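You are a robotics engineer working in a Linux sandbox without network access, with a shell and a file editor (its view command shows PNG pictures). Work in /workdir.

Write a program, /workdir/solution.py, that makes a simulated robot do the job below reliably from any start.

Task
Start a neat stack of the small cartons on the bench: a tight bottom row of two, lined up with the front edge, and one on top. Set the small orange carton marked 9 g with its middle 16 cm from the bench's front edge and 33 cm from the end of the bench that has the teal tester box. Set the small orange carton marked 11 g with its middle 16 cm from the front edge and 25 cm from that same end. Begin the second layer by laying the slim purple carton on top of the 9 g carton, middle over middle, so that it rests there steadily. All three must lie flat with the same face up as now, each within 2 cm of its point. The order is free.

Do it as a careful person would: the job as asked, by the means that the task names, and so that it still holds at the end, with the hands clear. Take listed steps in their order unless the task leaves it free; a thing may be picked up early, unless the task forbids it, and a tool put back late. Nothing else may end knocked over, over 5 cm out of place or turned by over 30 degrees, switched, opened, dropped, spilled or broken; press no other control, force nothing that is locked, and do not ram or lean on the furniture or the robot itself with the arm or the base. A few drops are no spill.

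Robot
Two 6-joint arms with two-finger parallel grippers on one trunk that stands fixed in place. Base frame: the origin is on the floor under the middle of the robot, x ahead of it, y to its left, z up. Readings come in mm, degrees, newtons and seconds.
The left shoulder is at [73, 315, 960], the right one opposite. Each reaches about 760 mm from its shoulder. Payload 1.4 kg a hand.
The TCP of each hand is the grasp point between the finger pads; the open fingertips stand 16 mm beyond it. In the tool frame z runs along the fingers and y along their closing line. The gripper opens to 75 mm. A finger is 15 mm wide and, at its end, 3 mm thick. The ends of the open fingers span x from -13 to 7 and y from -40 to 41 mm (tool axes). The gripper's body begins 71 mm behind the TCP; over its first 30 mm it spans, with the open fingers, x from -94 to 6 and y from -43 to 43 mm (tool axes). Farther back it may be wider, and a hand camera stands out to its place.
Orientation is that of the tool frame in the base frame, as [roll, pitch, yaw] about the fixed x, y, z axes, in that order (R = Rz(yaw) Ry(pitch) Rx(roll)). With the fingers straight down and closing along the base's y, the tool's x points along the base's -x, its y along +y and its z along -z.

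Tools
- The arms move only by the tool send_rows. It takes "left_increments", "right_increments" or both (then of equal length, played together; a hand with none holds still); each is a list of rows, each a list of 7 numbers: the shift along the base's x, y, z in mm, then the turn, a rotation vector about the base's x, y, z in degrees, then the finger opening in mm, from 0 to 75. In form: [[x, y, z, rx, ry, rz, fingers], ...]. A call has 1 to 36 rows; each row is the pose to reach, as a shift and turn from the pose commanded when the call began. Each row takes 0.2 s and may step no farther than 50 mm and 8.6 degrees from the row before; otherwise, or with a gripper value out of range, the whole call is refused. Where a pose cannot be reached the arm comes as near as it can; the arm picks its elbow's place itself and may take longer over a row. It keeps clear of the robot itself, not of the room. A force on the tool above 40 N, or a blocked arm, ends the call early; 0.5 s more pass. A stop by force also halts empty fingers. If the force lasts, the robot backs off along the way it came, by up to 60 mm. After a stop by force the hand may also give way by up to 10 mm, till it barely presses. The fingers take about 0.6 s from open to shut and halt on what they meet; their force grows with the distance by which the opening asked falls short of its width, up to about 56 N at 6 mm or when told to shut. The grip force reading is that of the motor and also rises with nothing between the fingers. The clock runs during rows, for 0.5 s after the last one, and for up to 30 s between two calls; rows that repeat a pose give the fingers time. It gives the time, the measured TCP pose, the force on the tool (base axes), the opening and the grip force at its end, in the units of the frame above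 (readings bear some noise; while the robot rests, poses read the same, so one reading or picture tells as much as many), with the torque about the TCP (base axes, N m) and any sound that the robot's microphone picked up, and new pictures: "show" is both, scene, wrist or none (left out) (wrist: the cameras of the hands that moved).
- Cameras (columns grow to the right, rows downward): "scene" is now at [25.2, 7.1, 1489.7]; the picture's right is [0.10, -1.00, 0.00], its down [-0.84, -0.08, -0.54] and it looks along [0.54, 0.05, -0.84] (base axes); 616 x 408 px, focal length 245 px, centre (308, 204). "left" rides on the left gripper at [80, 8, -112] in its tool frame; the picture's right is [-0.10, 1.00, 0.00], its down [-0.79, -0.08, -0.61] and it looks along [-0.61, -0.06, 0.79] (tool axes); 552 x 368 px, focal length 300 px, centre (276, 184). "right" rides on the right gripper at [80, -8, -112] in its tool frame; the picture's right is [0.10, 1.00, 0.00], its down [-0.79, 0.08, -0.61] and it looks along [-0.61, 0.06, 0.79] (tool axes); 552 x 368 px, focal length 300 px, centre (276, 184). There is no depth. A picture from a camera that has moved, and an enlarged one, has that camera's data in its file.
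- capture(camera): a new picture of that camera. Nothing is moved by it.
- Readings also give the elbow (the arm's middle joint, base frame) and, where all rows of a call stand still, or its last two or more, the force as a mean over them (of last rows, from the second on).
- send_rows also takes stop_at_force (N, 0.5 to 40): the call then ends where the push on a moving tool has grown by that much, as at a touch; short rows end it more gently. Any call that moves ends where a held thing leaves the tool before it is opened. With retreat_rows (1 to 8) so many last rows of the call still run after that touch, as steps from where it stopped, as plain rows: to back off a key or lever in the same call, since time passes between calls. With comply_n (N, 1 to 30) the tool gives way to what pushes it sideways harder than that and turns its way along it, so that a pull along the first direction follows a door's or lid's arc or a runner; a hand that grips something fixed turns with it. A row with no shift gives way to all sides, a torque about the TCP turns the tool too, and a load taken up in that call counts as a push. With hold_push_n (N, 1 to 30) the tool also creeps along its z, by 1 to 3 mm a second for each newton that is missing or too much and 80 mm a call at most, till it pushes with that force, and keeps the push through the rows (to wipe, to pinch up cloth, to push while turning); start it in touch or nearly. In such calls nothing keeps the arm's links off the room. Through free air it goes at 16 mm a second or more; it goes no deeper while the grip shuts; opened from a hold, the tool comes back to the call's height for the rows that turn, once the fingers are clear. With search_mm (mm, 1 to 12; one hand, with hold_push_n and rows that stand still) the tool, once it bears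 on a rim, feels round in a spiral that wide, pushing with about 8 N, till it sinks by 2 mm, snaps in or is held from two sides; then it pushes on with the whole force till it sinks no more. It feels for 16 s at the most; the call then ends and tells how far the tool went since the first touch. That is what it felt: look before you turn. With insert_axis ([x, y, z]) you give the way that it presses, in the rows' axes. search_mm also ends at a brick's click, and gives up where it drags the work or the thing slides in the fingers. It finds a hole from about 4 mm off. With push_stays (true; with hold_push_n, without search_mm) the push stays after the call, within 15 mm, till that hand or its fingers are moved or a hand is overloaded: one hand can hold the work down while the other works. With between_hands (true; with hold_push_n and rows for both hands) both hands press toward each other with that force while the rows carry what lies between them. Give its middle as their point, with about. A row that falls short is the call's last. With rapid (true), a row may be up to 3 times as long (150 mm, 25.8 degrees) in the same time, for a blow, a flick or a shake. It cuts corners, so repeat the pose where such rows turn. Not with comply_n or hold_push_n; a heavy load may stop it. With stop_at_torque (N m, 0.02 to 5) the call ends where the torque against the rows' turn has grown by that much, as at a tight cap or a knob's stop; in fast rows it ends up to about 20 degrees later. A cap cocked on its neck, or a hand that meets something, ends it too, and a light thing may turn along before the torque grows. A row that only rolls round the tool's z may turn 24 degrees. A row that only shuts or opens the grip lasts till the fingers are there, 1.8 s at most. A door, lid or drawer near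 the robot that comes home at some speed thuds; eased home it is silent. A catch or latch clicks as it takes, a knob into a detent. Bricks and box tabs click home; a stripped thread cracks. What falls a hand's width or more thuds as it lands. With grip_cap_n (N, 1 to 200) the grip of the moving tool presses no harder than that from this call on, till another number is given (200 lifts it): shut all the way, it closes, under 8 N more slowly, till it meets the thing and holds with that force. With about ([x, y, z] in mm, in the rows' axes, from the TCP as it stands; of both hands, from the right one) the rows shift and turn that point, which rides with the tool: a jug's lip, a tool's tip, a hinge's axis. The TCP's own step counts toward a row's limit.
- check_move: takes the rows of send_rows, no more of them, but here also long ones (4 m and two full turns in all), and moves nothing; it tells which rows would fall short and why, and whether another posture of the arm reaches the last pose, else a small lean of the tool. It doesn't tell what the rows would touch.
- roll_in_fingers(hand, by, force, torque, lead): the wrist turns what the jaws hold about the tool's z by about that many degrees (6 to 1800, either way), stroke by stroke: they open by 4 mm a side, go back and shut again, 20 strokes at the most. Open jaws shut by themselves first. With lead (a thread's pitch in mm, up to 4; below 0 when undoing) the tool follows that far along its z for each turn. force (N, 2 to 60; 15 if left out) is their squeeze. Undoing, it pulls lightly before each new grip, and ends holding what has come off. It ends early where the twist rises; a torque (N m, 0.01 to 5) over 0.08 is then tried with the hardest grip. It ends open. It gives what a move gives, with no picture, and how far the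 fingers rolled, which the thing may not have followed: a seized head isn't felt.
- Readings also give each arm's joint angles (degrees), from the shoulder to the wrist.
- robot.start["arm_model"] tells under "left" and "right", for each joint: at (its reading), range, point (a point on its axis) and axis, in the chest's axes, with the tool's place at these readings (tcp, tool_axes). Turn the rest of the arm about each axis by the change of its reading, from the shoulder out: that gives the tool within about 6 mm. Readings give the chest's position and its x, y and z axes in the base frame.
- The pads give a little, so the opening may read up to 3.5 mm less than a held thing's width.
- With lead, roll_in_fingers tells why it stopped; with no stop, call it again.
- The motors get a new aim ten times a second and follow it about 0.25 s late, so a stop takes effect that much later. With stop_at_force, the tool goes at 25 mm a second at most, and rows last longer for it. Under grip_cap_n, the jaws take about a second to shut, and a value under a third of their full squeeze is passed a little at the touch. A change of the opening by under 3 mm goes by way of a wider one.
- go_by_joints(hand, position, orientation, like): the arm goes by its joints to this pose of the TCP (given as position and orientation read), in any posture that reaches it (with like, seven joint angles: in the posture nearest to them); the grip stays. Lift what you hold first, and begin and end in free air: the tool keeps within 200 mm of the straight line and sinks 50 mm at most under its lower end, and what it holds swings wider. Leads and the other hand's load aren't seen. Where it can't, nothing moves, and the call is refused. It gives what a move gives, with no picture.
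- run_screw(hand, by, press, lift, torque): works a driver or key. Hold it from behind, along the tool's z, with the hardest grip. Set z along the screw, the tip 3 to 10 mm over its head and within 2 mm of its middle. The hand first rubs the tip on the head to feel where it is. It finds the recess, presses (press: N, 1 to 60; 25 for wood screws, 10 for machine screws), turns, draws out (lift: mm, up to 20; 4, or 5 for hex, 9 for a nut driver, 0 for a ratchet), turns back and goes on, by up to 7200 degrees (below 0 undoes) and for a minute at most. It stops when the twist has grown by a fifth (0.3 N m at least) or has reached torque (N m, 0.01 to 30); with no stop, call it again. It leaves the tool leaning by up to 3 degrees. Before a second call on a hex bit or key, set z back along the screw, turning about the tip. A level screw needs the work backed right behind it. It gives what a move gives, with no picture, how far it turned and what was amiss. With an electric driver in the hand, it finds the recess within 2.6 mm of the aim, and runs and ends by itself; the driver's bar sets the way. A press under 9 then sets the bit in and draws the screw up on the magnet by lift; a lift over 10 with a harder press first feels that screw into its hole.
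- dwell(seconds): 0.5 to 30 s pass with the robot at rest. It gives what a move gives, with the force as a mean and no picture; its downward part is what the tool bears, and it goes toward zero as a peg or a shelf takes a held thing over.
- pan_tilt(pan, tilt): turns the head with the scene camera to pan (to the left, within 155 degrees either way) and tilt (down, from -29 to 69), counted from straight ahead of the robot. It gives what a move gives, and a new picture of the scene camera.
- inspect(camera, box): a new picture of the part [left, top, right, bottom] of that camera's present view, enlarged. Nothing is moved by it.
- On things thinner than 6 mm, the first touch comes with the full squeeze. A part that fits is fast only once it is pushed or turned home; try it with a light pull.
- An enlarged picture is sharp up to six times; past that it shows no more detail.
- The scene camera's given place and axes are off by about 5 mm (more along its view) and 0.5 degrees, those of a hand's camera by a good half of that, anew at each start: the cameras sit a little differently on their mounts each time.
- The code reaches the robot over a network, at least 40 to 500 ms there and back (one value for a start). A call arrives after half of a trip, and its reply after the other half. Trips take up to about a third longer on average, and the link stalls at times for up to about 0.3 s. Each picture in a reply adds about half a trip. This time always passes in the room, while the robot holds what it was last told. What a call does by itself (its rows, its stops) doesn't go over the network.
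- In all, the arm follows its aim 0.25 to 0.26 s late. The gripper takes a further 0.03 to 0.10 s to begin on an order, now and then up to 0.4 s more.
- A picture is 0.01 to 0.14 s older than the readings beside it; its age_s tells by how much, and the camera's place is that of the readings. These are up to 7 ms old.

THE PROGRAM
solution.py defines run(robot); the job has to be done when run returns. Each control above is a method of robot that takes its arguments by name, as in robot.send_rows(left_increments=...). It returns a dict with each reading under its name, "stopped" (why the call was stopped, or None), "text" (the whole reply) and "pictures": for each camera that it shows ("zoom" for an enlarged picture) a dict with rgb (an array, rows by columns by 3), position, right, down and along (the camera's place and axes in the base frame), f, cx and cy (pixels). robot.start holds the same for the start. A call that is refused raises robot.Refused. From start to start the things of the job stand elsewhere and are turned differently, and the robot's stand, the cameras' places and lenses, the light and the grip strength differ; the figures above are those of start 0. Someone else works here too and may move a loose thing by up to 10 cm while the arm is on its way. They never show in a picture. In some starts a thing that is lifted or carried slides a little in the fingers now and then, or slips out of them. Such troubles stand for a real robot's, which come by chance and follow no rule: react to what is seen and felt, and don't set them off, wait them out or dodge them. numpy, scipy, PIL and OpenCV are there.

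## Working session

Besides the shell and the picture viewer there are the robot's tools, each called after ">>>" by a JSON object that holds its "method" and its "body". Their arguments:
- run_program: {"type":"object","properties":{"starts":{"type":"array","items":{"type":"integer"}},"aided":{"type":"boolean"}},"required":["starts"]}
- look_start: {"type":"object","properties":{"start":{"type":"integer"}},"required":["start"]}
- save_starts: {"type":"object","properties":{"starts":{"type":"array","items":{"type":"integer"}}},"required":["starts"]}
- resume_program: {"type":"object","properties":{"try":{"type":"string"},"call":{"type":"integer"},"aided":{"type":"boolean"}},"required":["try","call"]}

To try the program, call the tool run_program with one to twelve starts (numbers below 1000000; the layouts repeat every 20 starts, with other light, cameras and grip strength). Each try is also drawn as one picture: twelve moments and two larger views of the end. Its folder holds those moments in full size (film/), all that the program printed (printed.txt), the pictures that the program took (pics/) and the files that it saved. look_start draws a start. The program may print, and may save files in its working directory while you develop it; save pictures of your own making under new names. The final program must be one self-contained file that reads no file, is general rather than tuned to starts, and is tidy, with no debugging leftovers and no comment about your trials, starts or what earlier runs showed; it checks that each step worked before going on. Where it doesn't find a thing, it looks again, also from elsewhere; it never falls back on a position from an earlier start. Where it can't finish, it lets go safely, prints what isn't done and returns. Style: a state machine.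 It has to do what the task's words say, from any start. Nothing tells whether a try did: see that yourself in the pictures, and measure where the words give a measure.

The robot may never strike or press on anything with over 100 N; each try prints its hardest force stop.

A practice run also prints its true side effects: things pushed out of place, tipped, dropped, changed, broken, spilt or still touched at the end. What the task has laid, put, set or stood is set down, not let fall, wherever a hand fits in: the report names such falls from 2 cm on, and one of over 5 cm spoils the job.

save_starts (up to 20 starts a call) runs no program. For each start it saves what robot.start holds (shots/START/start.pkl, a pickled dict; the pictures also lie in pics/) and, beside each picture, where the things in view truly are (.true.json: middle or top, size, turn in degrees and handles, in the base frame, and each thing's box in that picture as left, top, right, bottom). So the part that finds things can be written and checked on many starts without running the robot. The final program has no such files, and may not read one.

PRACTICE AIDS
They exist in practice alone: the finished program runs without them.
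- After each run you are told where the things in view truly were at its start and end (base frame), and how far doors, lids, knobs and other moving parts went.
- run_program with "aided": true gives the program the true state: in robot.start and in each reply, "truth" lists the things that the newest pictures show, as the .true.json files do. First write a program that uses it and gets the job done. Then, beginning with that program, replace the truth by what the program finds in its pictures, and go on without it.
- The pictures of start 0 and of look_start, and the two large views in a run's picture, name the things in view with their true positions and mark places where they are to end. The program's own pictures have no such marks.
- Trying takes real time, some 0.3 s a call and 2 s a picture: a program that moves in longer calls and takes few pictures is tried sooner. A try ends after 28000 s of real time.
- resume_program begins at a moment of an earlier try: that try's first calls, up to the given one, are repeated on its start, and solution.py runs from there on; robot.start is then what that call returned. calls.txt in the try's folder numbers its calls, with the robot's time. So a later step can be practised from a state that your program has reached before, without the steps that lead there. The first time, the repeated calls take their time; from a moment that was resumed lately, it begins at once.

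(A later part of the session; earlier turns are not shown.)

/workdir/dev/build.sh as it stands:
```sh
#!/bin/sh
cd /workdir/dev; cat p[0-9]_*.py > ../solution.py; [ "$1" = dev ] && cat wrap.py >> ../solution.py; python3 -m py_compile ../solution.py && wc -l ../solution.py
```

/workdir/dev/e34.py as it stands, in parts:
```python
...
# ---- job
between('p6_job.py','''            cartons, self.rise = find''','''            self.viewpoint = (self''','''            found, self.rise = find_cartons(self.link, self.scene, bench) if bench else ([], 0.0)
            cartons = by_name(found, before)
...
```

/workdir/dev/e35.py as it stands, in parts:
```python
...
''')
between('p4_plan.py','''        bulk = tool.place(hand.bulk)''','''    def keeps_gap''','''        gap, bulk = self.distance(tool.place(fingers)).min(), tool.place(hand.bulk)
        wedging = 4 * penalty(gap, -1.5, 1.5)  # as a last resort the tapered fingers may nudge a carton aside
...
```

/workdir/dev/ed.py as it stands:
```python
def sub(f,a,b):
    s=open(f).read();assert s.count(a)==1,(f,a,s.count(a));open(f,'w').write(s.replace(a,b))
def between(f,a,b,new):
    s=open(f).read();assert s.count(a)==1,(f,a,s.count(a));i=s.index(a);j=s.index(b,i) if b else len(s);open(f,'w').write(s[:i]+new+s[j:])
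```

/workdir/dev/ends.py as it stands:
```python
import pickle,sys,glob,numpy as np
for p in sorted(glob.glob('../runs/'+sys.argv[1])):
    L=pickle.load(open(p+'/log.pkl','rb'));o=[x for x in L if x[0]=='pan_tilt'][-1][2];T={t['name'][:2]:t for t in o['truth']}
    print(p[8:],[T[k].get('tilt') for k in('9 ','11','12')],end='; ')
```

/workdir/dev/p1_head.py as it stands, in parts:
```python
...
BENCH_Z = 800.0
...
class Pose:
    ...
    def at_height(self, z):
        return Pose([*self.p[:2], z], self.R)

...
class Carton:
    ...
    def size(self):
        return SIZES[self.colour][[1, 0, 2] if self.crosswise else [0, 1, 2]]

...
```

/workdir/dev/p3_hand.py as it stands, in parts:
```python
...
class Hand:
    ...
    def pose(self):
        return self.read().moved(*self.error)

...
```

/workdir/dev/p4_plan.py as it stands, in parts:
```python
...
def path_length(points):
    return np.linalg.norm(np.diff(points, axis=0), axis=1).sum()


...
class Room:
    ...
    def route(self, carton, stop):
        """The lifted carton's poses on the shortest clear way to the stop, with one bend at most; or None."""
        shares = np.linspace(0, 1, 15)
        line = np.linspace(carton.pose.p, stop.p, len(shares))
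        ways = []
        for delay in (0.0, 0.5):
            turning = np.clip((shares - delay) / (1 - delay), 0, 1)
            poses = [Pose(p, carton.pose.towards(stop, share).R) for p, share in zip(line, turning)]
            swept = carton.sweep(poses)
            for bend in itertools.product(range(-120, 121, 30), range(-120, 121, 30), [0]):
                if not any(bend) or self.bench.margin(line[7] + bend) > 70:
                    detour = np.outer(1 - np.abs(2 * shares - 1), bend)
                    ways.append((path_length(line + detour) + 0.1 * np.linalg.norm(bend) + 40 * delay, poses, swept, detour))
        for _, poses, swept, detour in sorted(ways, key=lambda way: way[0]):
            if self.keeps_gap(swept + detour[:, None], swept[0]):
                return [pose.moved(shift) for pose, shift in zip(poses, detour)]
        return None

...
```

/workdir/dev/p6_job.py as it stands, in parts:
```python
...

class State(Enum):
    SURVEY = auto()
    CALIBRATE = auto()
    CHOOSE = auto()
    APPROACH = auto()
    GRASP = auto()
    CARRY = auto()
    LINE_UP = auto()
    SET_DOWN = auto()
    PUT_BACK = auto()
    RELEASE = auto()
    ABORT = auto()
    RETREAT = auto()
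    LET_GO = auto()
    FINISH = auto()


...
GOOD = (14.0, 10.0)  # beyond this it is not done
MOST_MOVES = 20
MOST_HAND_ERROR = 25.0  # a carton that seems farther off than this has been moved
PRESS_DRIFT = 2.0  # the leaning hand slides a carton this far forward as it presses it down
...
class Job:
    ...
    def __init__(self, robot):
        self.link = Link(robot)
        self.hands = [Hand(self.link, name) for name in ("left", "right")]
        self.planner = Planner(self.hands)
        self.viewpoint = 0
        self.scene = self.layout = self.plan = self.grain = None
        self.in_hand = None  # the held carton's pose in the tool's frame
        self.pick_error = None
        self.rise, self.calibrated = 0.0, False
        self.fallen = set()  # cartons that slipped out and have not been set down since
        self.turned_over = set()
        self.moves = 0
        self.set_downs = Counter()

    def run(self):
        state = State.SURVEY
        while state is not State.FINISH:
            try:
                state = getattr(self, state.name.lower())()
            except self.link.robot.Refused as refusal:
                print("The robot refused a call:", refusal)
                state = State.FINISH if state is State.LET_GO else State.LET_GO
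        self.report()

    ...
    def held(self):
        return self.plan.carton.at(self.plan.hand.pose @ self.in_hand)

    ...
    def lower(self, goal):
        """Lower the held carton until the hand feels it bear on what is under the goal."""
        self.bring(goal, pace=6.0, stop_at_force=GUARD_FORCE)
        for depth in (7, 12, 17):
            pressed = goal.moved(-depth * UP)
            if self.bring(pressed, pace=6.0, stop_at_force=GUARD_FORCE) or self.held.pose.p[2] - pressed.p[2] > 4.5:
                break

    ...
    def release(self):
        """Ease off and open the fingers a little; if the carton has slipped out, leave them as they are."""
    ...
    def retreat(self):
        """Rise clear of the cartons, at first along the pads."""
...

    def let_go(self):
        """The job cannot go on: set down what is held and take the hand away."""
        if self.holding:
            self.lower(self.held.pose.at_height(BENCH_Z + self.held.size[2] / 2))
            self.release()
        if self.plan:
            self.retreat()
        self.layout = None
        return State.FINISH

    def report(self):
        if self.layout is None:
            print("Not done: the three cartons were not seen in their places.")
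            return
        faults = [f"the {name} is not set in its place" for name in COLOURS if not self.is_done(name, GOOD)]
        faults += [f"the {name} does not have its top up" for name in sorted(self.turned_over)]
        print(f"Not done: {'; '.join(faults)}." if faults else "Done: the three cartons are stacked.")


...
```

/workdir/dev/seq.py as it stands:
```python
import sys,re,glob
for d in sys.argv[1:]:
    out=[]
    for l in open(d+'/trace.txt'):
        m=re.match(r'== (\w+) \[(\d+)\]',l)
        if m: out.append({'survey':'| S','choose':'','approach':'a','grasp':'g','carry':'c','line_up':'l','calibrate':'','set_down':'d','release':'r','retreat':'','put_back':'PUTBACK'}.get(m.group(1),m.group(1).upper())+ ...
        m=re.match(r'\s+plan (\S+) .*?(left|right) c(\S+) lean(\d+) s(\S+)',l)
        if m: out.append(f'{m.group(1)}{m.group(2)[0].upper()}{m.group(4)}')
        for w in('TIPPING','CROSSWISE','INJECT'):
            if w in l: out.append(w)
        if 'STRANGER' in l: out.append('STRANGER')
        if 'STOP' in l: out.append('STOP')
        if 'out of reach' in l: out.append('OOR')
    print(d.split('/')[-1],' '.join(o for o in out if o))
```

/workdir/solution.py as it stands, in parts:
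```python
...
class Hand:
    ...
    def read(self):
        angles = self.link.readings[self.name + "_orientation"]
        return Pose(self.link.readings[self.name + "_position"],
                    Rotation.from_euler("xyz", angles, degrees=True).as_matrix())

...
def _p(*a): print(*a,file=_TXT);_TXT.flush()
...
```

View /workdir/runs/014_start88/film.png

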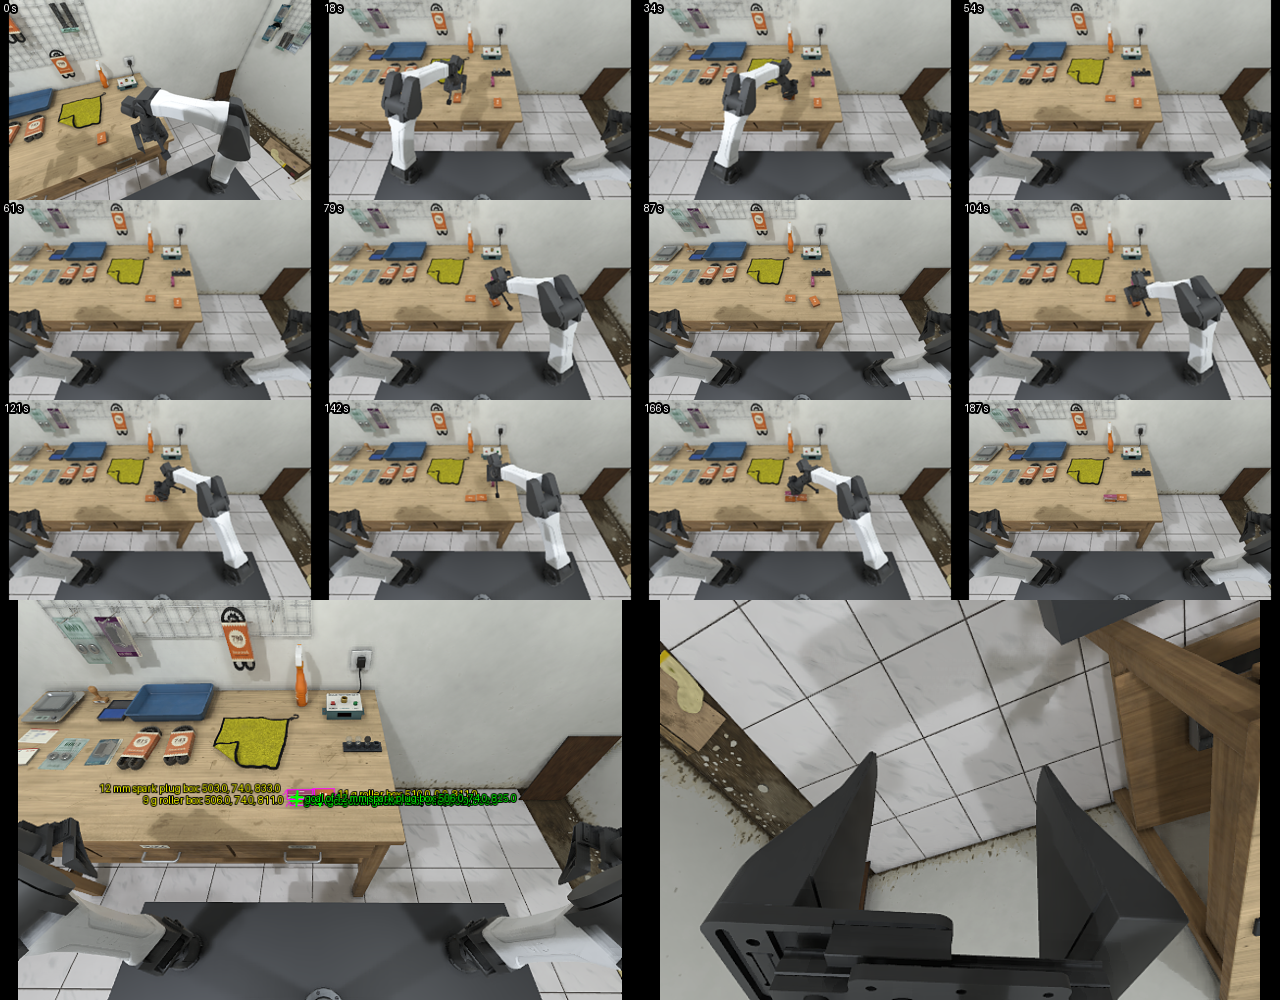

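```bash
cd /workdir/dev; awk '/== survey \[61\]/,/== survey \[79\]/' ../runs/014_start81/trace.txt | cut -c1-260 | tail -32; grep -h STOP ../runs/014_start*/trace.txt | cut -c1-250
```

```text
    rise -0.3
    11 g carton [502.2 -43.3 811. ] yaw 89.7 tilt 0.0 side 0 off [-3.4  1.   0. ]
    9 g carton [504.1  35.2 811. ] yaw 90.0 tilt 0.0 side 0 off [-1.5 -0.6  0. ]
    purple carton [ 635.9 -121.4  811.5] yaw 0.3 tilt 0.0 side 0 off [ 131.8 -156.6  -22. ]
== choose [66]
    plan purple carton right c5.1 lean35 s-11 o49.0 h24 stop[  85.7 -101.8] bend[0. 0.] goal[504.1  35.2 833.5] 90
== approach [67]
    [68] t136.8 r n20 d[ 430.3  390.8 -119.1  -11.6  -34.5   29.6   49. ] -> p[ 596.3 -120.5  889.4] F[-6.5 -2.1  0. ] w49.2 g0.0  
        miss [-0.9  4.3  1.7  0.3  0.   0.2]
      [69] fit purple q0.91 d[ 4.5  1.4  2.8  3.7 -4.8 -1. ] at[ 640.4 -120.   814.3] yaw-0.8 tilt6.1 TRUE [638.0, -127.0, 811.0] 180.0 0
    [70] t139.0 r n4 d[-0.8 -6.   1.6  4.  -6.  -1.7 49. ] -> p[ 599.6 -128.3  881.8] F[ 6.6  2.8 -0.2] w49.2 g0.0  
        miss [ 3.8 -0.9  2.6  0.5 -0.7 -0.3]
    [71] t140.3 r n2 d[-6.5  1.9 -3.9 -0.9  1.2  0.7 49. ] -> p[ 594.2 -128.5  877.9] F[5.  2.4 0. ] w49.2 g0.1  
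        miss [-1.6 -1.1 -1.3 -0.1  0.4  0. ]
      [72] fit purple q0.90 d[-1.7  2.8  2.2  0.7  0.7  0. ] at[ 634.3 -118.7  813.7] yaw0.4 tilt1.0 TRUE [638.0, -127.0, 811.0] 180.0 0
== grasp [72]
    [73] t144.4 r n5 d[ 30.8   3.4 -55.3   1.    0.4   0.2  49. ] -> p[ 621.1 -123.7  832.3] F[-5.8 -1.9  0.7] w49.2 g0.1  
        miss [ 0.4  1.6  2.3  0.  -0.3  0.1]
      [74] fit purple q0.99 d[-1.2 -0.3  2.2 -0.7  1.  -0.1] at[ 634.7 -121.7  813.7] yaw0.2 tilt1.2 TRUE [638.0, -127.0, 811.0] 180.0 0
    [75] t147.6 r n2 d[ 0.  0.  0.  0. -0.  0.  0.] -> p[ 623.6 -122.8  834.2] F[-2.5 -1.   0.8] w22.7 g20.7  
    error [ 1.9  3.9 -9.8 -4.2  3.7  5.1] held [ 635.9 -118.6  811.6] yaw 0.6 tilt 1.1
    TRUE [638.0, -128.0, 812.0] -180.0 1
== carry [75]
    [76] t150.4 r n4 d[ 3.4 -1.8 42.4 -1.  -1.4 -0.6  0. ] -> p[ 625.3 -125.8  861. ] F[-2.  -0.2  0.3] w0.0 g12.6 STOP stopped in row 4 (right hand): the held thing left the tool; the commanded pose is now the measured one 
        miss [ 1.7 -0.5  2.9 -0.2 -0.1 -0.1]
      [77] fit purple q0.53 d[ 16.3  -2.7 -18.6   0.   -1.1   0. ] at[ 653.9 -124.6  819.8] yaw0.2 tilt1.3 TRUE [634.0, -131.0, 811.0] 180.0 0
== release [77]
    [78] t152.0 r n2 d[0. 0. 0. 0. 0. 0. 0.] -> p[ 625.3 -125.5  861.1] F[2.8 1.  0.1] w0.0 g13.3 STOP stopped in row 1 (right hand): the held thing left the tool; the commanded pose is now the measured one 
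== retreat [78]
    [79] t154.3 r n7 d[-29.1   0.5  87.7   0.   -0.4  -0.2   0. ] -> p[ 597.9 -126.8  941.5] F[ 5.4  1.6 -0.1] w0.0 g13.6  
        miss [-0.5 -1.4 -0.7 -0.2  0.1 -0.3]
== survey [79]
    [15] t25.4 r n4 d[ 3.9  3.1 38.4  1.8 -1.5  0.3  0. ] -> p[429.6 -67.4 844.9] F[-2.6 -0.6  0.4] w25.5 g0.0 STOP stopped in row 4 (right hand): the held thing left the tool; the commanded pose is now the measured one 
    [94] t151.7 l n30 d[-65.2  24.2 -13.8   3.7  -0.2 -90.5   0. ] -> p[522.4  83.6 849.1] F[ 0.7 -0.8 -0.2] w0.2 g18.8 STOP stopped in row 30 (left hand): the held thing left the tool; the commanded pose is now the measured one 
    [76] t150.4 r n4 d[ 3.4 -1.8 42.4 -1.  -1.4 -0.6  0. ] -> p[ 625.3 -125.8  861. ] F[-2.  -0.2  0.3] w0.0 g12.6 STOP stopped in row 4 (right hand): the held thing left the tool; the commanded pose is now the measured one 
    [78] t152.0 r n2 d[0. 0. 0. 0. 0. 0. 0.] -> p[ 625.3 -125.5  861.1] F[2.8 1.  0.1] w0.0 g13.3 STOP stopped in row 1 (right hand): the held thing left the tool; the commanded pose is now the measured one 
    [46] t78.8 r n30 d[ 36.1  79.2 -12.    0.5   0.   89.3   0. ] -> p[492.2 -71.2 846.9] F[ 4.   2.1 -0.1] w21.3 g0.0 STOP stopped in row 14 (right hand): the held thing left the tool; the commanded pose is now the measured one 
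    [46] t85.5 r n30 d[ 15.  163.6 -10.9   0.7  -0.5  81.8   0. ] -> p[ 448.8 -155.6  841. ] F[ 5.7  2.1 -0.7] w25.9 g0.1 STOP stopped in row 15 (right hand): the held thing left the tool; the commanded pose is now the measured one 
```

```bash
cd /workdir/dev; ./build.sh; python3 - <<'E'
import re,ast,collections
s=open('../solution.py').read()
for n,l in enumerate(s.split('\n'),1):
    if len(l)>120: print('LONG',n,len(l),l[:90])
t=ast.parse(s)
uses=collections.Counter(re.findall(r'[A-Za-z_]\w*',s))
defs=set()
for n in ast.walk(t):
    if isinstance(n,(ast.FunctionDef,ast.ClassDef)): defs.add(n.name)
    if isinstance(n,ast.Name) and isinstance(n.ctx,ast.Store): defs.add(n.id)
    if isinstance(n,ast.Attribute) and isinstance(n.ctx,ast.Store): defs.add(n.attr)
    if isinstance(n,ast.arg): defs.add(n.arg)
print([d for d in defs if uses[d]<2])
# attributes stored but never loaded
st={n.attr for n in ast.walk(t) if isinstance(n,ast.Attribute) and isinstance(n.ctx,ast.Store)}
ld={n.attr for n in ast.walk(t) if isinstance(n,ast.Attribute) and isinstance(n.ctx,ast.Load)}
print('attr unused',st-ld)
for f in ast.walk(t):
    if isinstance(f,ast.FunctionDef):
        S={n.id for n in ast.walk(f) if isinstance(n,ast.Name) and isinstance(n.ctx,ast.Store)}|{a.arg for a in ast.walk(f.args) if isinstance(a,ast.arg)}
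        L={n.id for n in ast.walk(f) if isinstance(n,ast.Name) and isinstance(n.ctx,ast.Load)}
        if S-L-{'_','self'}: print(f.name,S-L)
E
python3 -m pyflakes ../solution.py 2>&1 | head; python3 -m pycodestyle --max-line-length=120 ../solution.py 2>&1 | head; cat ed.py; grep -n "truth\|open(\|pickle\|print(" ../solution.py
```

```text
1508 ../solution.py
LONG 912 125                     ways.append((path_length(line + detour) + 0.1 * np.linalg.norm(bend) +
['line_up', 'calibrate', 'let_go', 'choose', '__matmul__', 'approach', 'set_down', 'put_back', 'abort']
attr unused set()
python3.13: No module named pyflakes
python3.13: No module named pycodestyle
def sub(f,a,b):
    s=open(f).read();assert s.count(a)==1,(f,a,s.count(a));open(f,'w').write(s.replace(a,b))
def between(f,a,b,new):
    s=open(f).read();assert s.count(a)==1,(f,a,s.count(a));i=s.index(a);j=s.index(b,i) if b else len(s);open(f,'w').write(s[:i]+new+s[j:])
465:def measure_print(view, carton):
1115:    length, top_side = measure_print(view, carton)
1248:                print("The robot refused a call:", refusal)
1500:            print("Not done: the three cartons were not seen in their places.")
1504:        print(f"Not done: {'; '.join(faults)}." if faults else "Done: the three cartons are stacked.")
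```

```bash
cd /workdir/dev; cat > e40.py <<'E'
from ed import *
sub('p4_plan.py','''                    ways.append((path_length(line + detour) + 0.1 * np.linalg.norm(bend) + 40 * delay, poses, swept, detour))
''','''                    cost = path_length(line + detour) + 0.1 * np.linalg.norm(bend) + 40 * delay
                    ways.append((cost, poses, swept, detour))
''')
sub('p6_job.py','''class State(Enum):
    SURVEY''','''class State(Enum):
    """A move runs from SURVEY to RETREAT, and the next survey checks it. PUT_BACK, ABORT and LET_GO give a move up."""
    SURVEY''')
sub('p6_job.py','''MOST_MOVES = 20
''','''MOST_MOVES, MOST_ERRORS = 20, 3
''')
sub('p6_job.py','''        self.moves = 0
''','''        self.moves = self.errors = 0
''')
sub('p6_job.py','''            except self.link.robot.Refused as refusal:
                print("The robot refused a call:", refusal)
                state''','''            except Exception as error:  # a refused call or a failed fit must not leave a carton in the air
                print(f"{state.name} broke off: {error!r}")
                self.errors += 1
                state''')
between('p6_job.py','''    def let_go(self):''','''    def report(self):''','''    def let_go(self):
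        """A step broke off: set down what is held, take the hand away, and begin again unless that keeps happening."""
        if self.holding:
            self.lower(self.held.pose.at_height(BENCH_Z + self.held.size[2] / 2))
        if self.in_hand is not None:
            self.release()
        state = self.retreat() if self.plan else State.SURVEY
        self.layout = None
        return state if self.errors < MOST_ERRORS else State.FINISH

''')
E
PYTHONPATH=. python3 e40.py; ./build.sh dev; awk 'length>120' p[0-9]_*.py
```

```text
1566 ../solution.py
```

```bash
cd /workdir/dev; cat > inject2.py <<'E'

# ======== practice: raise errors
import os as _os,re as _re
_S=int(_re.search(r'start(\d+)',_os.getcwd()).group(1)) if _re.search(r'start(\d+)',_os.getcwd()) else None
_N=Counter()
def _boom(name,when):
    f=getattr(Job,name)
    def g(self):
        _N[name]+=1
        if _N[name] in when:
            _p('INJECT',name)
            if name=='set_down': self.link.robot.send_rows(left_increments=[[500,0,0,0,0,0,0]])
            raise ValueError('practice')
        return f(self)
    setattr(Job,name,g)
_boom('line_up',(1,));_boom('set_down',(3,))
E
cat inject2.py >> ../solution.py
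```

```text
(no output)
```

>>> {"method": "run_program", "body": {"starts": [90,91], "aided": true}}

```text
start 90: the program ran to its end; ended at 162 s after 89 calls; force stops 0; side effects: none; picture: runs/015_start90/film.png
truly, at the start (base frame, mm): 9 g roller box middle [444.0, 174.0, 811.0], turned 180.0 degrees; bench top top [700.0, 500.0, 800.0], turned 180.0 degrees; 11 g roller box middle [408.0, -135.0, 811.0], turned 180.0 degrees; 12 mm spark plug box middle [553.0, -14.0, 811.0], turned 180.0 degrees; sundries drawer middle [493.0, 18.0, 679.0], slid to 0.0 (shut 0.0, open 330.0); plugs drawer middle [493.0, 500.0, 679.0], slid to 0.0 (shut 0.0, open 330.0); blackened bulb middle [700.0, -98.0, 832.0], turned 180.0 degrees; indicator bulb middle [700.0, -63.0, 832.0], turned 180.0 degrees; bulb rack middle [700.0, -81.0, 812.0], turned 180.0 degrees; indicator bulb middle [700.0, -28.0, 832.0], turned 180.0 degrees
truly, at the end (base frame, mm): 9 g roller box middle [459.0, 26.0, 811.0], turned 90.0 degrees; bench top top [700.0, 500.0, 800.0], turned 180.0 degrees; 11 g roller box middle [457.0, -47.0, 811.0], turned -90.0 degrees; 12 mm spark plug box middle [459.0, 24.0, 833.0], turned -90.0 degrees
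truly, parts that move: sundries drawer slides from 0 (shut) to 330 (open) mm: 0 at the start, 0 to 0 on the way, 0 at the end; plugs drawer slides from 0 (shut) to 330 (open) mm: 0 at the start, 0 to 0 on the way, 0 at the end; tester power switch turns from -12 (shut) to 12 (open) degrees: -12 at the start, -12 to -12 on the way, -12 at the end; test button slides from 0 (shut) to 4 (open) mm: -0 at the start, -0 to -0 on the way, -0 at the end
LINE_UP broke off: ValueError('practice')
Done: the three cartons are stacked.

start 91: the program ran to its end; ended at 297 s after 137 calls; force stops 0; side effects: none; picture: runs/015_start91/film.png
truly, at the start (base frame, mm): 9 g roller box middle [435.0, 212.0, 811.0], turned 180.0 degrees; bench top top [700.0, 450.0, 800.0], turned 180.0 degrees; 11 g roller box middle [448.0, -190.0, 811.0], turned 180.0 degrees; 12 mm spark plug box middle [556.0, -99.0, 811.0], turned 180.0 degrees; plugs drawer middle [493.0, 450.0, 679.0], slid to 0.0 (shut 0.0, open 330.0); sundries drawer middle [493.0, -32.0, 679.0], slid to 0.0 (shut 0.0, open 330.0); blackened bulb middle [700.0, -182.0, 832.0], turned 180.0 degrees; indicator bulb middle [700.0, -147.0, 832.0], turned 180.0 degrees; indicator bulb middle [700.0, -112.0, 832.0], turned 180.0 degrees; bulb rack middle [700.0, -165.0, 812.0], turned 180.0 degrees
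truly, at the end (base frame, mm): 9 g roller box middle [454.0, -21.0, 811.0], turned 92.0 degrees; bench top top [700.0, 450.0, 800.0], turned 180.0 degrees; 11 g roller box middle [458.0, -102.0, 811.0], turned -90.0 degrees; 12 mm spark plug box middle [454.0, -21.0, 833.0], turned -90.0 degrees
truly, parts that move: plugs drawer slides from 0 (shut) to 330 (open) mm: 0 at the start, 0 to 0 on the way, 0 at the end; sundries drawer slides from 0 (shut) to 330 (open) mm: 0 at the start, 0 to 0 on the way, 0 at the end; tester power switch turns from -12 (shut) to 12 (open) degrees: -12 at the start, -12 to -12 on the way, -12 at the end; test button slides from 0 (shut) to 4 (open) mm: -0 at the start, -0 to -0 on the way, -0 at the end
LINE_UP broke off: ValueError('practice')
SET_DOWN broke off: Refused('row 1 steps farther than a row can; nothing moved')
Done: the three cartons are stacked.
```

```bash
cd /workdir/dev; python3 seq.py ../runs/015_start*; ./build.sh dev
```

```text
015_start90 | S0 | S6 11R20 a g c INJECT LET_GO r | S26 9L20 a g c l d r | S55 purpleR30 a g c l d r | S84
015_start91 | S0 11R20 a g c INJECT LET_GO r | S22 11R30 a g c l d r | S48 9L25 a g c l d r | S78 purpleR30 a g c l INJECT LET_GO r | S102 purpleR25 a g c l d r | S131
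1566 ../solution.py
```

>>> {"method": "run_program", "body": {"starts": [92,93,94,95,96,97,98,99,100,101,102,103], "aided": true}}

```text
start 92: the program ran to its end; ended at 158 s after 96 calls; force stops 0; side effects: none; picture: runs/016_start92/film.png
truly, at the start (base frame, mm): 9 g roller box middle [447.0, 167.0, 811.0], turned 180.0 degrees; bench top top [700.0, 500.0, 800.0], turned 180.0 degrees; 11 g roller box middle [460.0, -215.0, 811.0], turned 180.0 degrees; 12 mm spark plug box middle [595.0, -103.0, 811.0], turned 180.0 degrees; plugs drawer middle [493.0, 500.0, 679.0], slid to 0.0 (shut 0.0, open 330.0); sundries drawer middle [493.0, 18.0, 679.0], slid to 0.0 (shut 0.0, open 330.0)
truly, at the end (base frame, mm): 9 g roller box middle [456.0, 31.0, 811.0], turned 88.0 degrees; bench top top [700.0, 500.0, 800.0], turned 180.0 degrees; 11 g roller box middle [457.0, -51.0, 811.0], turned -90.0 degrees; 12 mm spark plug box middle [456.0, 29.0, 833.0], turned -90.0 degrees
truly, parts that move: plugs drawer slides from 0 (shut) to 330 (open) mm: 0 at the start, 0 to 0 on the way, 0 at the end; sundries drawer slides from 0 (shut) to 330 (open) mm: 0 at the start, 0 to 0 on the way, 0 at the end; tester power switch turns from -12 (shut) to 12 (open) degrees: -12 at the start, -12 to -12 on the way, -12 at the end; test button slides from 0 (shut) to 4 (open) mm: -0 at the start, -0 to -0 on the way, -0 at the end
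Done: the three cartons are stacked.

start 93: the program ran to its end; ended at 383 s after 186 calls; force stops 0; side effects: none; picture: runs/016_start93/film.png
truly, at the start (base frame, mm): 9 g roller box middle [399.0, 144.0, 811.0], turned 180.0 degrees; bench top top [650.0, 500.0, 800.0], turned 180.0 degrees; 11 g roller box middle [394.0, -239.0, 811.0], turned 180.0 degrees; 12 mm spark plug box middle [426.0, -184.0, 811.0], turned 180.0 degrees; plugs drawer middle [443.0, 500.0, 679.0], slid to 0.0 (shut 0.0, open 330.0); indicator bulb middle [650.0, -185.0, 832.0], turned 180.0 degrees; indicator bulb middle [650.0, -220.0, 832.0], turned 180.0 degrees; 743 drive belt pack middle [662.0, 511.0, 811.0], turned -83.0 degrees; blackened bulb middle [650.0, -255.0, 832.0], turned 180.0 degrees; sundries drawer middle [443.0, 18.0, 679.0], slid to 0.0 (shut 0.0, open 330.0); bulb rack middle [650.0, -239.0, 812.0], turned 180.0 degrees
truly, at the end (base frame, mm): 9 g roller box middle [406.0, 27.0, 811.0], turned 90.0 degrees; bench top top [650.0, 500.0, 800.0], turned 180.0 degrees; 11 g roller box middle [408.0, -51.0, 811.0], turned -89.0 degrees; 12 mm spark plug box middle [406.0, 25.0, 833.0], turned -90.0 degrees; plugs drawer middle [443.0, 500.0, 679.0], slid to 0.0 (shut 0.0, open 330.0)
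truly, parts that move: plugs drawer slides from 0 (shut) to 330 (open) mm: 0 at the start, 0 to 0 on the way, 0 at the end; sundries drawer slides from 0 (shut) to 330 (open) mm: 0 at the start, 0 to 0 on the way, 0 at the end
Done: the three cartons are stacked.

start 94: the program ran to its end; ended at 172 s after 102 calls; force stops 0; side effects: none; picture: runs/016_start94/film.png
truly, at the start (base frame, mm): 9 g roller box middle [492.0, 159.0, 811.0], turned 180.0 degrees; bench top top [750.0, 500.0, 800.0], turned 180.0 degrees; 11 g roller box middle [512.0, -140.0, 811.0], turned 180.0 degrees; 12 mm spark plug box middle [630.0, -6.0, 811.0], turned 180.0 degrees; sundries drawer middle [543.0, 18.0, 679.0], slid to 0.0 (shut 0.0, open 330.0); plugs drawer middle [543.0, 500.0, 679.0], slid to 0.0 (shut 0.0, open 330.0)
truly, at the end (base frame, mm): 9 g roller box middle [510.0, 27.0, 811.0], turned 91.0 degrees; bench top top [750.0, 500.0, 800.0], turned 180.0 degrees; 11 g roller box middle [509.0, -52.0, 811.0], turned -90.0 degrees; 12 mm spark plug box middle [510.0, 31.0, 833.0], turned 91.0 degrees
truly, parts that move: sundries drawer slides from 0 (shut) to 330 (open) mm: 0 at the start, 0 to 0 on the way, 0 at the end; plugs drawer slides from 0 (shut) to 330 (open) mm: 0 at the start, 0 to 0 on the way, 0 at the end; test button slides from 0 (shut) to 4 (open) mm: -0 at the start, -0 to -0 on the way, -0 at the end; tester power switch turns from -12 (shut) to 12 (open) degrees: -12 at the start, -12 to -12 on the way, -12 at the end
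Done: the three cartons are stacked.

start 95: the program ran to its end; ended at 188 s after 92 calls; force stops 0; side effects: none; picture: runs/016_start95/film.png
truly, at the start (base frame, mm): 9 g roller box middle [432.0, 318.0, 811.0], turned 180.0 degrees; 11 g roller box middle [443.0, -123.0, 811.0], turned 180.0 degrees; 12 mm spark plug box middle [574.0, -19.0, 811.0], turned 180.0 degrees; sundries drawer middle [493.0, 18.0, 679.0], slid to 0.0 (shut 0.0, open 330.0); plugs drawer middle [493.0, 500.0, 679.0], slid to 0.0 (shut 0.0, open 330.0)
truly, at the end (base frame, mm): 9 g roller box middle [459.0, 26.0, 811.0], turned 90.0 degrees; bench top top [700.0, 500.0, 800.0], turned 180.0 degrees; 11 g roller box middle [458.0, -53.0, 811.0], turned -90.0 degrees; 12 mm spark plug box middle [459.0, 25.0, 833.0], turned -90.0 degrees
truly, parts that move: sundries drawer slides from 0 (shut) to 330 (open) mm: 0 at the start, 0 to 0 on the way, 0 at the end; plugs drawer slides from 0 (shut) to 330 (open) mm: 0 at the start, 0 to 0 on the way, 0 at the end; test button slides from 0 (shut) to 4 (open) mm: -0 at the start, -0 to -0 on the way, -0 at the end; tester power switch turns from -12 (shut) to 12 (open) degrees: -12 at the start, -12 to -12 on the way, -12 at the end
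Done: the three cartons are stacked.

start 96: the program ran to its end; ended at 176 s after 98 calls; force stops 0; side effects: none; picture: runs/016_start96/film.png
truly, at the start (base frame, mm): 9 g roller box middle [503.0, 242.0, 811.0], turned 180.0 degrees; bench top top [750.0, 550.0, 800.0], turned 180.0 degrees; 11 g roller box middle [529.0, -82.0, 811.0], turned 180.0 degrees; 12 mm spark plug box middle [608.0, 2.0, 811.0], turned 180.0 degrees; sundries drawer middle [543.0, 68.0, 679.0], slid to 0.0 (shut 0.0, open 330.0)
truly, at the end (base frame, mm): 9 g roller box middle [508.0, 80.0, 811.0], turned 90.0 degrees; bench top top [750.0, 550.0, 800.0], turned 180.0 degrees; 11 g roller box middle [510.0, 2.0, 811.0], turned -89.0 degrees; 12 mm spark plug box middle [506.0, 80.0, 833.0], turned 89.0 degrees
truly, parts that move: sundries drawer slides from 0 (shut) to 330 (open) mm: 0 at the start, 0 to 0 on the way, 0 at the end; plugs drawer slides from 0 (shut) to 330 (open) mm: 0 at the start, 0 to 0 on the way, 0 at the end; tester power switch turns from -12 (shut) to 12 (open) degrees: -12 at the start, -12 to -12 on the way, -12 at the end; test button slides from 0 (shut) to 4 (open) mm: -0 at the start, -0 to -0 on the way, -0 at the end
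Done: the three cartons are stacked.

start 97: the program ran to its end; ended at 196 s after 116 calls; force stops 0; side effects: none; picture: runs/016_start97/film.png
truly, at the start (base frame, mm): 9 g roller box middle [436.0, 42.0, 811.0], turned 180.0 degrees; bench top top [700.0, 450.0, 800.0], turned 180.0 degrees; 11 g roller box middle [416.0, -298.0, 811.0], turned 180.0 degrees; 12 mm spark plug box middle [469.0, -234.0, 811.0], turned 180.0 degrees; plugs drawer middle [493.0, 450.0, 679.0], slid to 0.0 (shut 0.0, open 330.0); indicator bulb middle [700.0, -239.0, 832.0], turned 180.0 degrees; indicator bulb middle [700.0, -274.0, 832.0], turned 180.0 degrees; blackened bulb middle [700.0, -309.0, 832.0], turned 180.0 degrees; sundries drawer middle [493.0, -32.0, 679.0], slid to 0.0 (shut 0.0, open 330.0); bulb rack middle [700.0, -292.0, 812.0], turned 180.0 degrees; 743 drive belt pack middle [712.0, 461.0, 811.0], turned -83.0 degrees
truly, at the end (base frame, mm): 9 g roller box middle [461.0, -21.0, 811.0], turned -91.0 degrees; bench top top [700.0, 450.0, 800.0], turned 180.0 degrees; 11 g roller box middle [458.0, -100.0, 811.0], turned -90.0 degrees; 12 mm spark plug box middle [460.0, -22.0, 833.0], turned -90.0 degrees
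truly, parts that move: plugs drawer slides from 0 (shut) to 330 (open) mm: 0 at the start, 0 to 0 on the way, 0 at the end; sundries drawer slides from 0 (shut) to 330 (open) mm: 0 at the start, 0 to 0 on the way, 0 at the end; test button slides from 0 (shut) to 4 (open) mm: -0 at the start, -0 to -0 on the way, -0 at the end
Done: the three cartons are stacked.

start 98: the program ran to its end; ended at 150 s after 93 calls; force stops 0; side effects: none; picture: runs/016_start98/film.png
truly, at the start (base frame, mm): 9 g roller box middle [374.0, 161.0, 811.0], turned 180.0 degrees; bench top top [650.0, 450.0, 800.0], turned 180.0 degrees; 11 g roller box middle [355.0, -170.0, 811.0], turned 180.0 degrees; 12 mm spark plug box middle [509.0, -104.0, 811.0], turned 180.0 degrees; plugs drawer middle [443.0, 450.0, 679.0], slid to 0.0 (shut 0.0, open 330.0); sundries drawer middle [443.0, -32.0, 679.0], slid to 0.0 (shut 0.0, open 330.0); indicator bulb middle [650.0, -148.0, 832.0], turned 180.0 degrees; blackened bulb middle [650.0, -183.0, 832.0], turned 180.0 degrees; indicator bulb middle [650.0, -113.0, 832.0], turned 180.0 degrees; 743 drive belt pack middle [662.0, 461.0, 811.0], turned -83.0 degrees; bulb rack middle [650.0, -167.0, 812.0], turned 180.0 degrees; 815 drive belt pack middle [648.0, 610.0, 811.0], turned -94.0 degrees
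truly, at the end (base frame, mm): 9 g roller box middle [407.0, -24.0, 811.0], turned 90.0 degrees; bench top top [650.0, 450.0, 800.0], turned 180.0 degrees; 11 g roller box middle [408.0, -103.0, 811.0], turned -90.0 degrees; 12 mm spark plug box middle [407.0, -24.0, 833.0], turned -90.0 degrees; plugs drawer middle [443.0, 450.0, 679.0], slid to 0.0 (shut 0.0, open 330.0)
truly, parts that move: plugs drawer slides from 0 (shut) to 330 (open) mm: 0 at the start, 0 to 0 on the way, 0 at the end; sundries drawer slides from 0 (shut) to 330 (open) mm: 0 at the start, 0 to 0 on the way, 0 at the end; tester power switch turns from -12 (shut) to 12 (open) degrees: -12 at the start, -12 to -12 on the way, -12 at the end
Done: the three cartons are stacked.

start 99: the program ran to its end; ended at 171 s after 97 calls; force stops 0; side effects: none; picture: runs/016_start99/film.png
truly, at the start (base frame, mm): 9 g roller box middle [456.0, 176.0, 811.0], turned 180.0 degrees; bench top top [700.0, 500.0, 800.0], turned 180.0 degrees; 11 g roller box middle [462.0, -132.0, 811.0], turned 180.0 degrees; 12 mm spark plug box middle [566.0, -62.0, 811.0], turned 180.0 degrees; plugs drawer middle [493.0, 500.0, 679.0], slid to 0.0 (shut 0.0, open 330.0); sundries drawer middle [493.0, 18.0, 679.0], slid to 0.0 (shut 0.0, open 330.0)
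truly, at the end (base frame, mm): 9 g roller box middle [458.0, 29.0, 811.0], turned 90.0 degrees; bench top top [700.0, 500.0, 800.0], turned 180.0 degrees; 11 g roller box middle [458.0, -50.0, 811.0], turned -90.0 degrees; 12 mm spark plug box middle [456.0, 28.0, 833.0], turned -90.0 degrees
truly, parts that move: plugs drawer slides from 0 (shut) to 330 (open) mm: 0 at the start, 0 to 0 on the way, 0 at the end; sundries drawer slides from 0 (shut) to 330 (open) mm: 0 at the start, 0 to 0 on the way, 0 at the end; tester power switch turns from -12 (shut) to 12 (open) degrees: -12 at the start, -12 to -12 on the way, -12 at the end; test button slides from 0 (shut) to 4 (open) mm: -0 at the start, -0 to -0 on the way, -0 at the end
Done: the three cartons are stacked.

start 100: the program ran to its end; ended at 184 s after 90 calls; force stops 0; side effects: none; picture: runs/016_start100/film.png
truly, at the start (base frame, mm): 9 g roller box middle [452.0, 423.0, 811.0], turned 180.0 degrees; bench top top [700.0, 550.0, 800.0], turned 180.0 degrees; 11 g roller box middle [426.0, -72.0, 811.0], turned 180.0 degrees; 12 mm spark plug box middle [594.0, 64.0, 811.0], turned 180.0 degrees; sundries drawer middle [493.0, 68.0, 679.0], slid to 0.0 (shut 0.0, open 330.0); plugs drawer middle [493.0, 550.0, 679.0], slid to 0.0 (shut 0.0, open 330.0)
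truly, at the end (base frame, mm): 9 g roller box middle [457.0, 74.0, 811.0], turned 90.0 degrees; bench top top [700.0, 550.0, 800.0], turned 180.0 degrees; 11 g roller box middle [457.0, -3.0, 811.0], turned -90.0 degrees; 12 mm spark plug box middle [456.0, 72.0, 833.0], turned 90.0 degrees
truly, parts that move: sundries drawer slides from 0 (shut) to 330 (open) mm: 0 at the start, 0 to 0 on the way, 0 at the end; plugs drawer slides from 0 (shut) to 330 (open) mm: 0 at the start, 0 to 0 on the way, 0 at the end; test button slides from 0 (shut) to 4 (open) mm: -0 at the start, -0 to -0 on the way, -0 at the end
Done: the three cartons are stacked.

start 101: the program ran to its end; ended at 234 s after 122 calls; force stops 0; side effects: none; picture: runs/016_start101/film.png
truly, at the start (base frame, mm): 9 g roller box middle [490.0, 137.0, 811.0], turned 180.0 degrees; bench top top [750.0, 500.0, 800.0], turned 180.0 degrees; 11 g roller box middle [507.0, -173.0, 811.0], turned 180.0 degrees; 12 mm spark plug box middle [638.0, -127.0, 811.0], turned 180.0 degrees; plugs drawer middle [543.0, 500.0, 679.0], slid to 0.0 (shut 0.0, open 330.0); sundries drawer middle [543.0, 18.0, 679.0], slid to 0.0 (shut 0.0, open 330.0)
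truly, at the end (base frame, mm): 9 g roller box middle [510.0, 28.0, 811.0], turned 90.0 degrees; bench top top [750.0, 500.0, 800.0], turned 180.0 degrees; 11 g roller box middle [507.0, -53.0, 811.0], turned -90.0 degrees; 12 mm spark plug box middle [510.0, 27.0, 833.0], turned -90.0 degrees
truly, parts that move: plugs drawer slides from 0 (shut) to 330 (open) mm: 0 at the start, 0 to 0 on the way, 0 at the end; sundries drawer slides from 0 (shut) to 330 (open) mm: 0 at the start, 0 to 0 on the way, 0 at the end; tester power switch turns from -12 (shut) to 12 (open) degrees: -12 at the start, -12 to -12 on the way, -12 at the end; test button slides from 0 (shut) to 4 (open) mm: -0 at the start, -0 to -0 on the way, -0 at the end
Done: the three cartons are stacked.

start 102: the program ran to its end; ended at 174 s after 95 calls; force stops 0; side effects: none; picture: runs/016_start102/film.png
truly, at the start (base frame, mm): 9 g roller box middle [446.0, 184.0, 811.0], turned 180.0 degrees; bench top top [700.0, 500.0, 800.0], turned 180.0 degrees; 11 g roller box middle [463.0, -234.0, 811.0], turned 180.0 degrees; 12 mm spark plug box middle [542.0, -136.0, 811.0], turned 180.0 degrees; plugs drawer middle [493.0, 500.0, 679.0], slid to 0.0 (shut 0.0, open 330.0); sundries drawer middle [493.0, 18.0, 679.0], slid to 0.0 (shut 0.0, open 330.0)
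truly, at the end (base frame, mm): 9 g roller box middle [461.0, 31.0, 811.0], turned 90.0 degrees; bench top top [700.0, 500.0, 800.0], turned 180.0 degrees; 11 g roller box middle [458.0, -51.0, 811.0], turned -90.0 degrees; 12 mm spark plug box middle [461.0, 29.0, 833.0], turned -90.0 degrees; plugs drawer middle [493.0, 500.0, 679.0], slid to 0.0 (shut 0.0, open 330.0)
truly, parts that move: plugs drawer slides from 0 (shut) to 330 (open) mm: 0 at the start, 0 to 0 on the way, 0 at the end; sundries drawer slides from 0 (shut) to 330 (open) mm: 0 at the start, 0 to 0 on the way, 0 at the end; test button slides from 0 (shut) to 4 (open) mm: -0 at the start, -0 to -0 on the way, -0 at the end
Done: the three cartons are stacked.

start 103: the program ran to its end; ended at 202 s after 95 calls; force stops 0; side effects: none; picture: runs/016_start103/film.png
truly, at the start (base frame, mm): 9 g roller box middle [397.0, 228.0, 811.0], turned 180.0 degrees; bench top top [650.0, 450.0, 800.0], turned 180.0 degrees; 11 g roller box middle [401.0, -215.0, 811.0], turned 180.0 degrees; 12 mm spark plug box middle [519.0, -141.0, 811.0], turned 180.0 degrees; plugs drawer middle [443.0, 450.0, 679.0], slid to 0.0 (shut 0.0, open 330.0); sundries drawer middle [443.0, -32.0, 679.0], slid to 0.0 (shut 0.0, open 330.0); indicator bulb middle [650.0, -140.0, 832.0], turned 180.0 degrees; indicator bulb middle [650.0, -175.0, 832.0], turned 180.0 degrees; blackened bulb middle [650.0, -210.0, 832.0], turned 180.0 degrees; bulb rack middle [650.0, -194.0, 812.0], turned 180.0 degrees; 743 drive belt pack middle [662.0, 461.0, 811.0], turned -83.0 degrees; 815 drive belt pack middle [648.0, 610.0, 811.0], turned -94.0 degrees
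truly, at the end (base frame, mm): 9 g roller box middle [407.0, -21.0, 811.0], turned 90.0 degrees; bench top top [650.0, 450.0, 800.0], turned 180.0 degrees; 11 g roller box middle [407.0, -99.0, 811.0], turned -90.0 degrees; 12 mm spark plug box middle [406.0, -21.0, 833.0], turned -89.0 degrees; plugs drawer middle [443.0, 450.0, 679.0], slid to 0.0 (shut 0.0, open 330.0)
truly, parts that move: plugs drawer slides from 0 (shut) to 330 (open) mm: 0 at the start, 0 to 0 on the way, 0 at the end; sundries drawer slides from 0 (shut) to 330 (open) mm: 0 at the start, 0 to 0 on the way, 0 at the end; tester power switch turns from -12 (shut) to 12 (open) degrees: -12 at the start, -12 to -12 on the way, -12 at the end
Done: the three cartons are stacked.
```

```bash
cd /workdir/dev; python3 seq.py ../runs/016_start*; python3 ends.py '016_*'
```

```text
016_start100 | S0 11R20 a g c l d r | S28 9L20 a g c l d r | S55 purpleL35 a g c l d r | S85
016_start101 | S0 | S6 11R25 a g c l d r | S32 9L30 a g c l d r | S61 purpleR35 a ABORT | S70 purpleR40 a g c STOP r | S88 purpleR35 a g c l d r | S117
016_start102 | S0 | S6 9L20 a g c l d r | S32 11R20 a g c l d r | S62 purpleR20 a g c l d r | S90
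016_start103 | S0 11R20 a g c l d r | S30 9L20 a g c l d r | S59 purpleR25 a g c l d r | S90
016_start92 | S0 | S6 9L20 a g c l d r | S33 11R20 a g c l d r | S60 purpleR35 a g c l d r | S91
016_start93 | S0 | S6 9L20 a g c STOP r | S22 9L20 a g c STOP r | S39 9L20 a g c STOP r | S57 9L20 a g c l d r | S84 11R15 a g c STOP r | S102 11R20 a g c l d r | S129 purpleR20 a g c STOP r | S150 purpleR20 a g c l d r | S181
016_start94 | S0 | S6 11R25 a ABORT | S14 11R25 a g c l d r | S41 9L30 a g c l d r | S67 purpleL45 a g c l d r | S97
016_start95 | S0 | S6 11R20 a g c l d r | S32 9L20 a g c l d r | S59 purpleR35 a g c l d r | S87
016_start96 | S0 | S6 9L25 a g c l d r | S34 11R35 a g c l d r | S60 purpleL40 a g c l d r | S93
016_start97 | S0 | S6 9R20 a g c STOP r | S25 9R20 a g c l d r | S52 11R20 a g c l d r | S81 purpleR20 a g c l d r | S111
016_start98 | S0 | S6 11R20 a g c l d r | S32 9L20 a g c l d r | S59 purpleR20 a g c l d r | S88
016_start99 | S0 | S6 11R20 a g c l d r | S31 9L20 a g c l d r | S60 purpleR30 a g c l d r | S92
016_start100 [0, 0, 0]; 016_start101 [0, 0, 0]; 016_start102 [0, 0, 0]; 016_start103 [0, 0, 0]; 016_start92 [0, 0, 0]; 016_start93 [0, 0, 0]; 016_start94 [0, 0, 0]; 016_start95 [0, 0, 0]; 016_start96 [0, 0, 0]; 016_start97 [0, 0, 0]; 016_start98 [0, 0, 0]; 016_start99 [0, 0, 0]; 
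```

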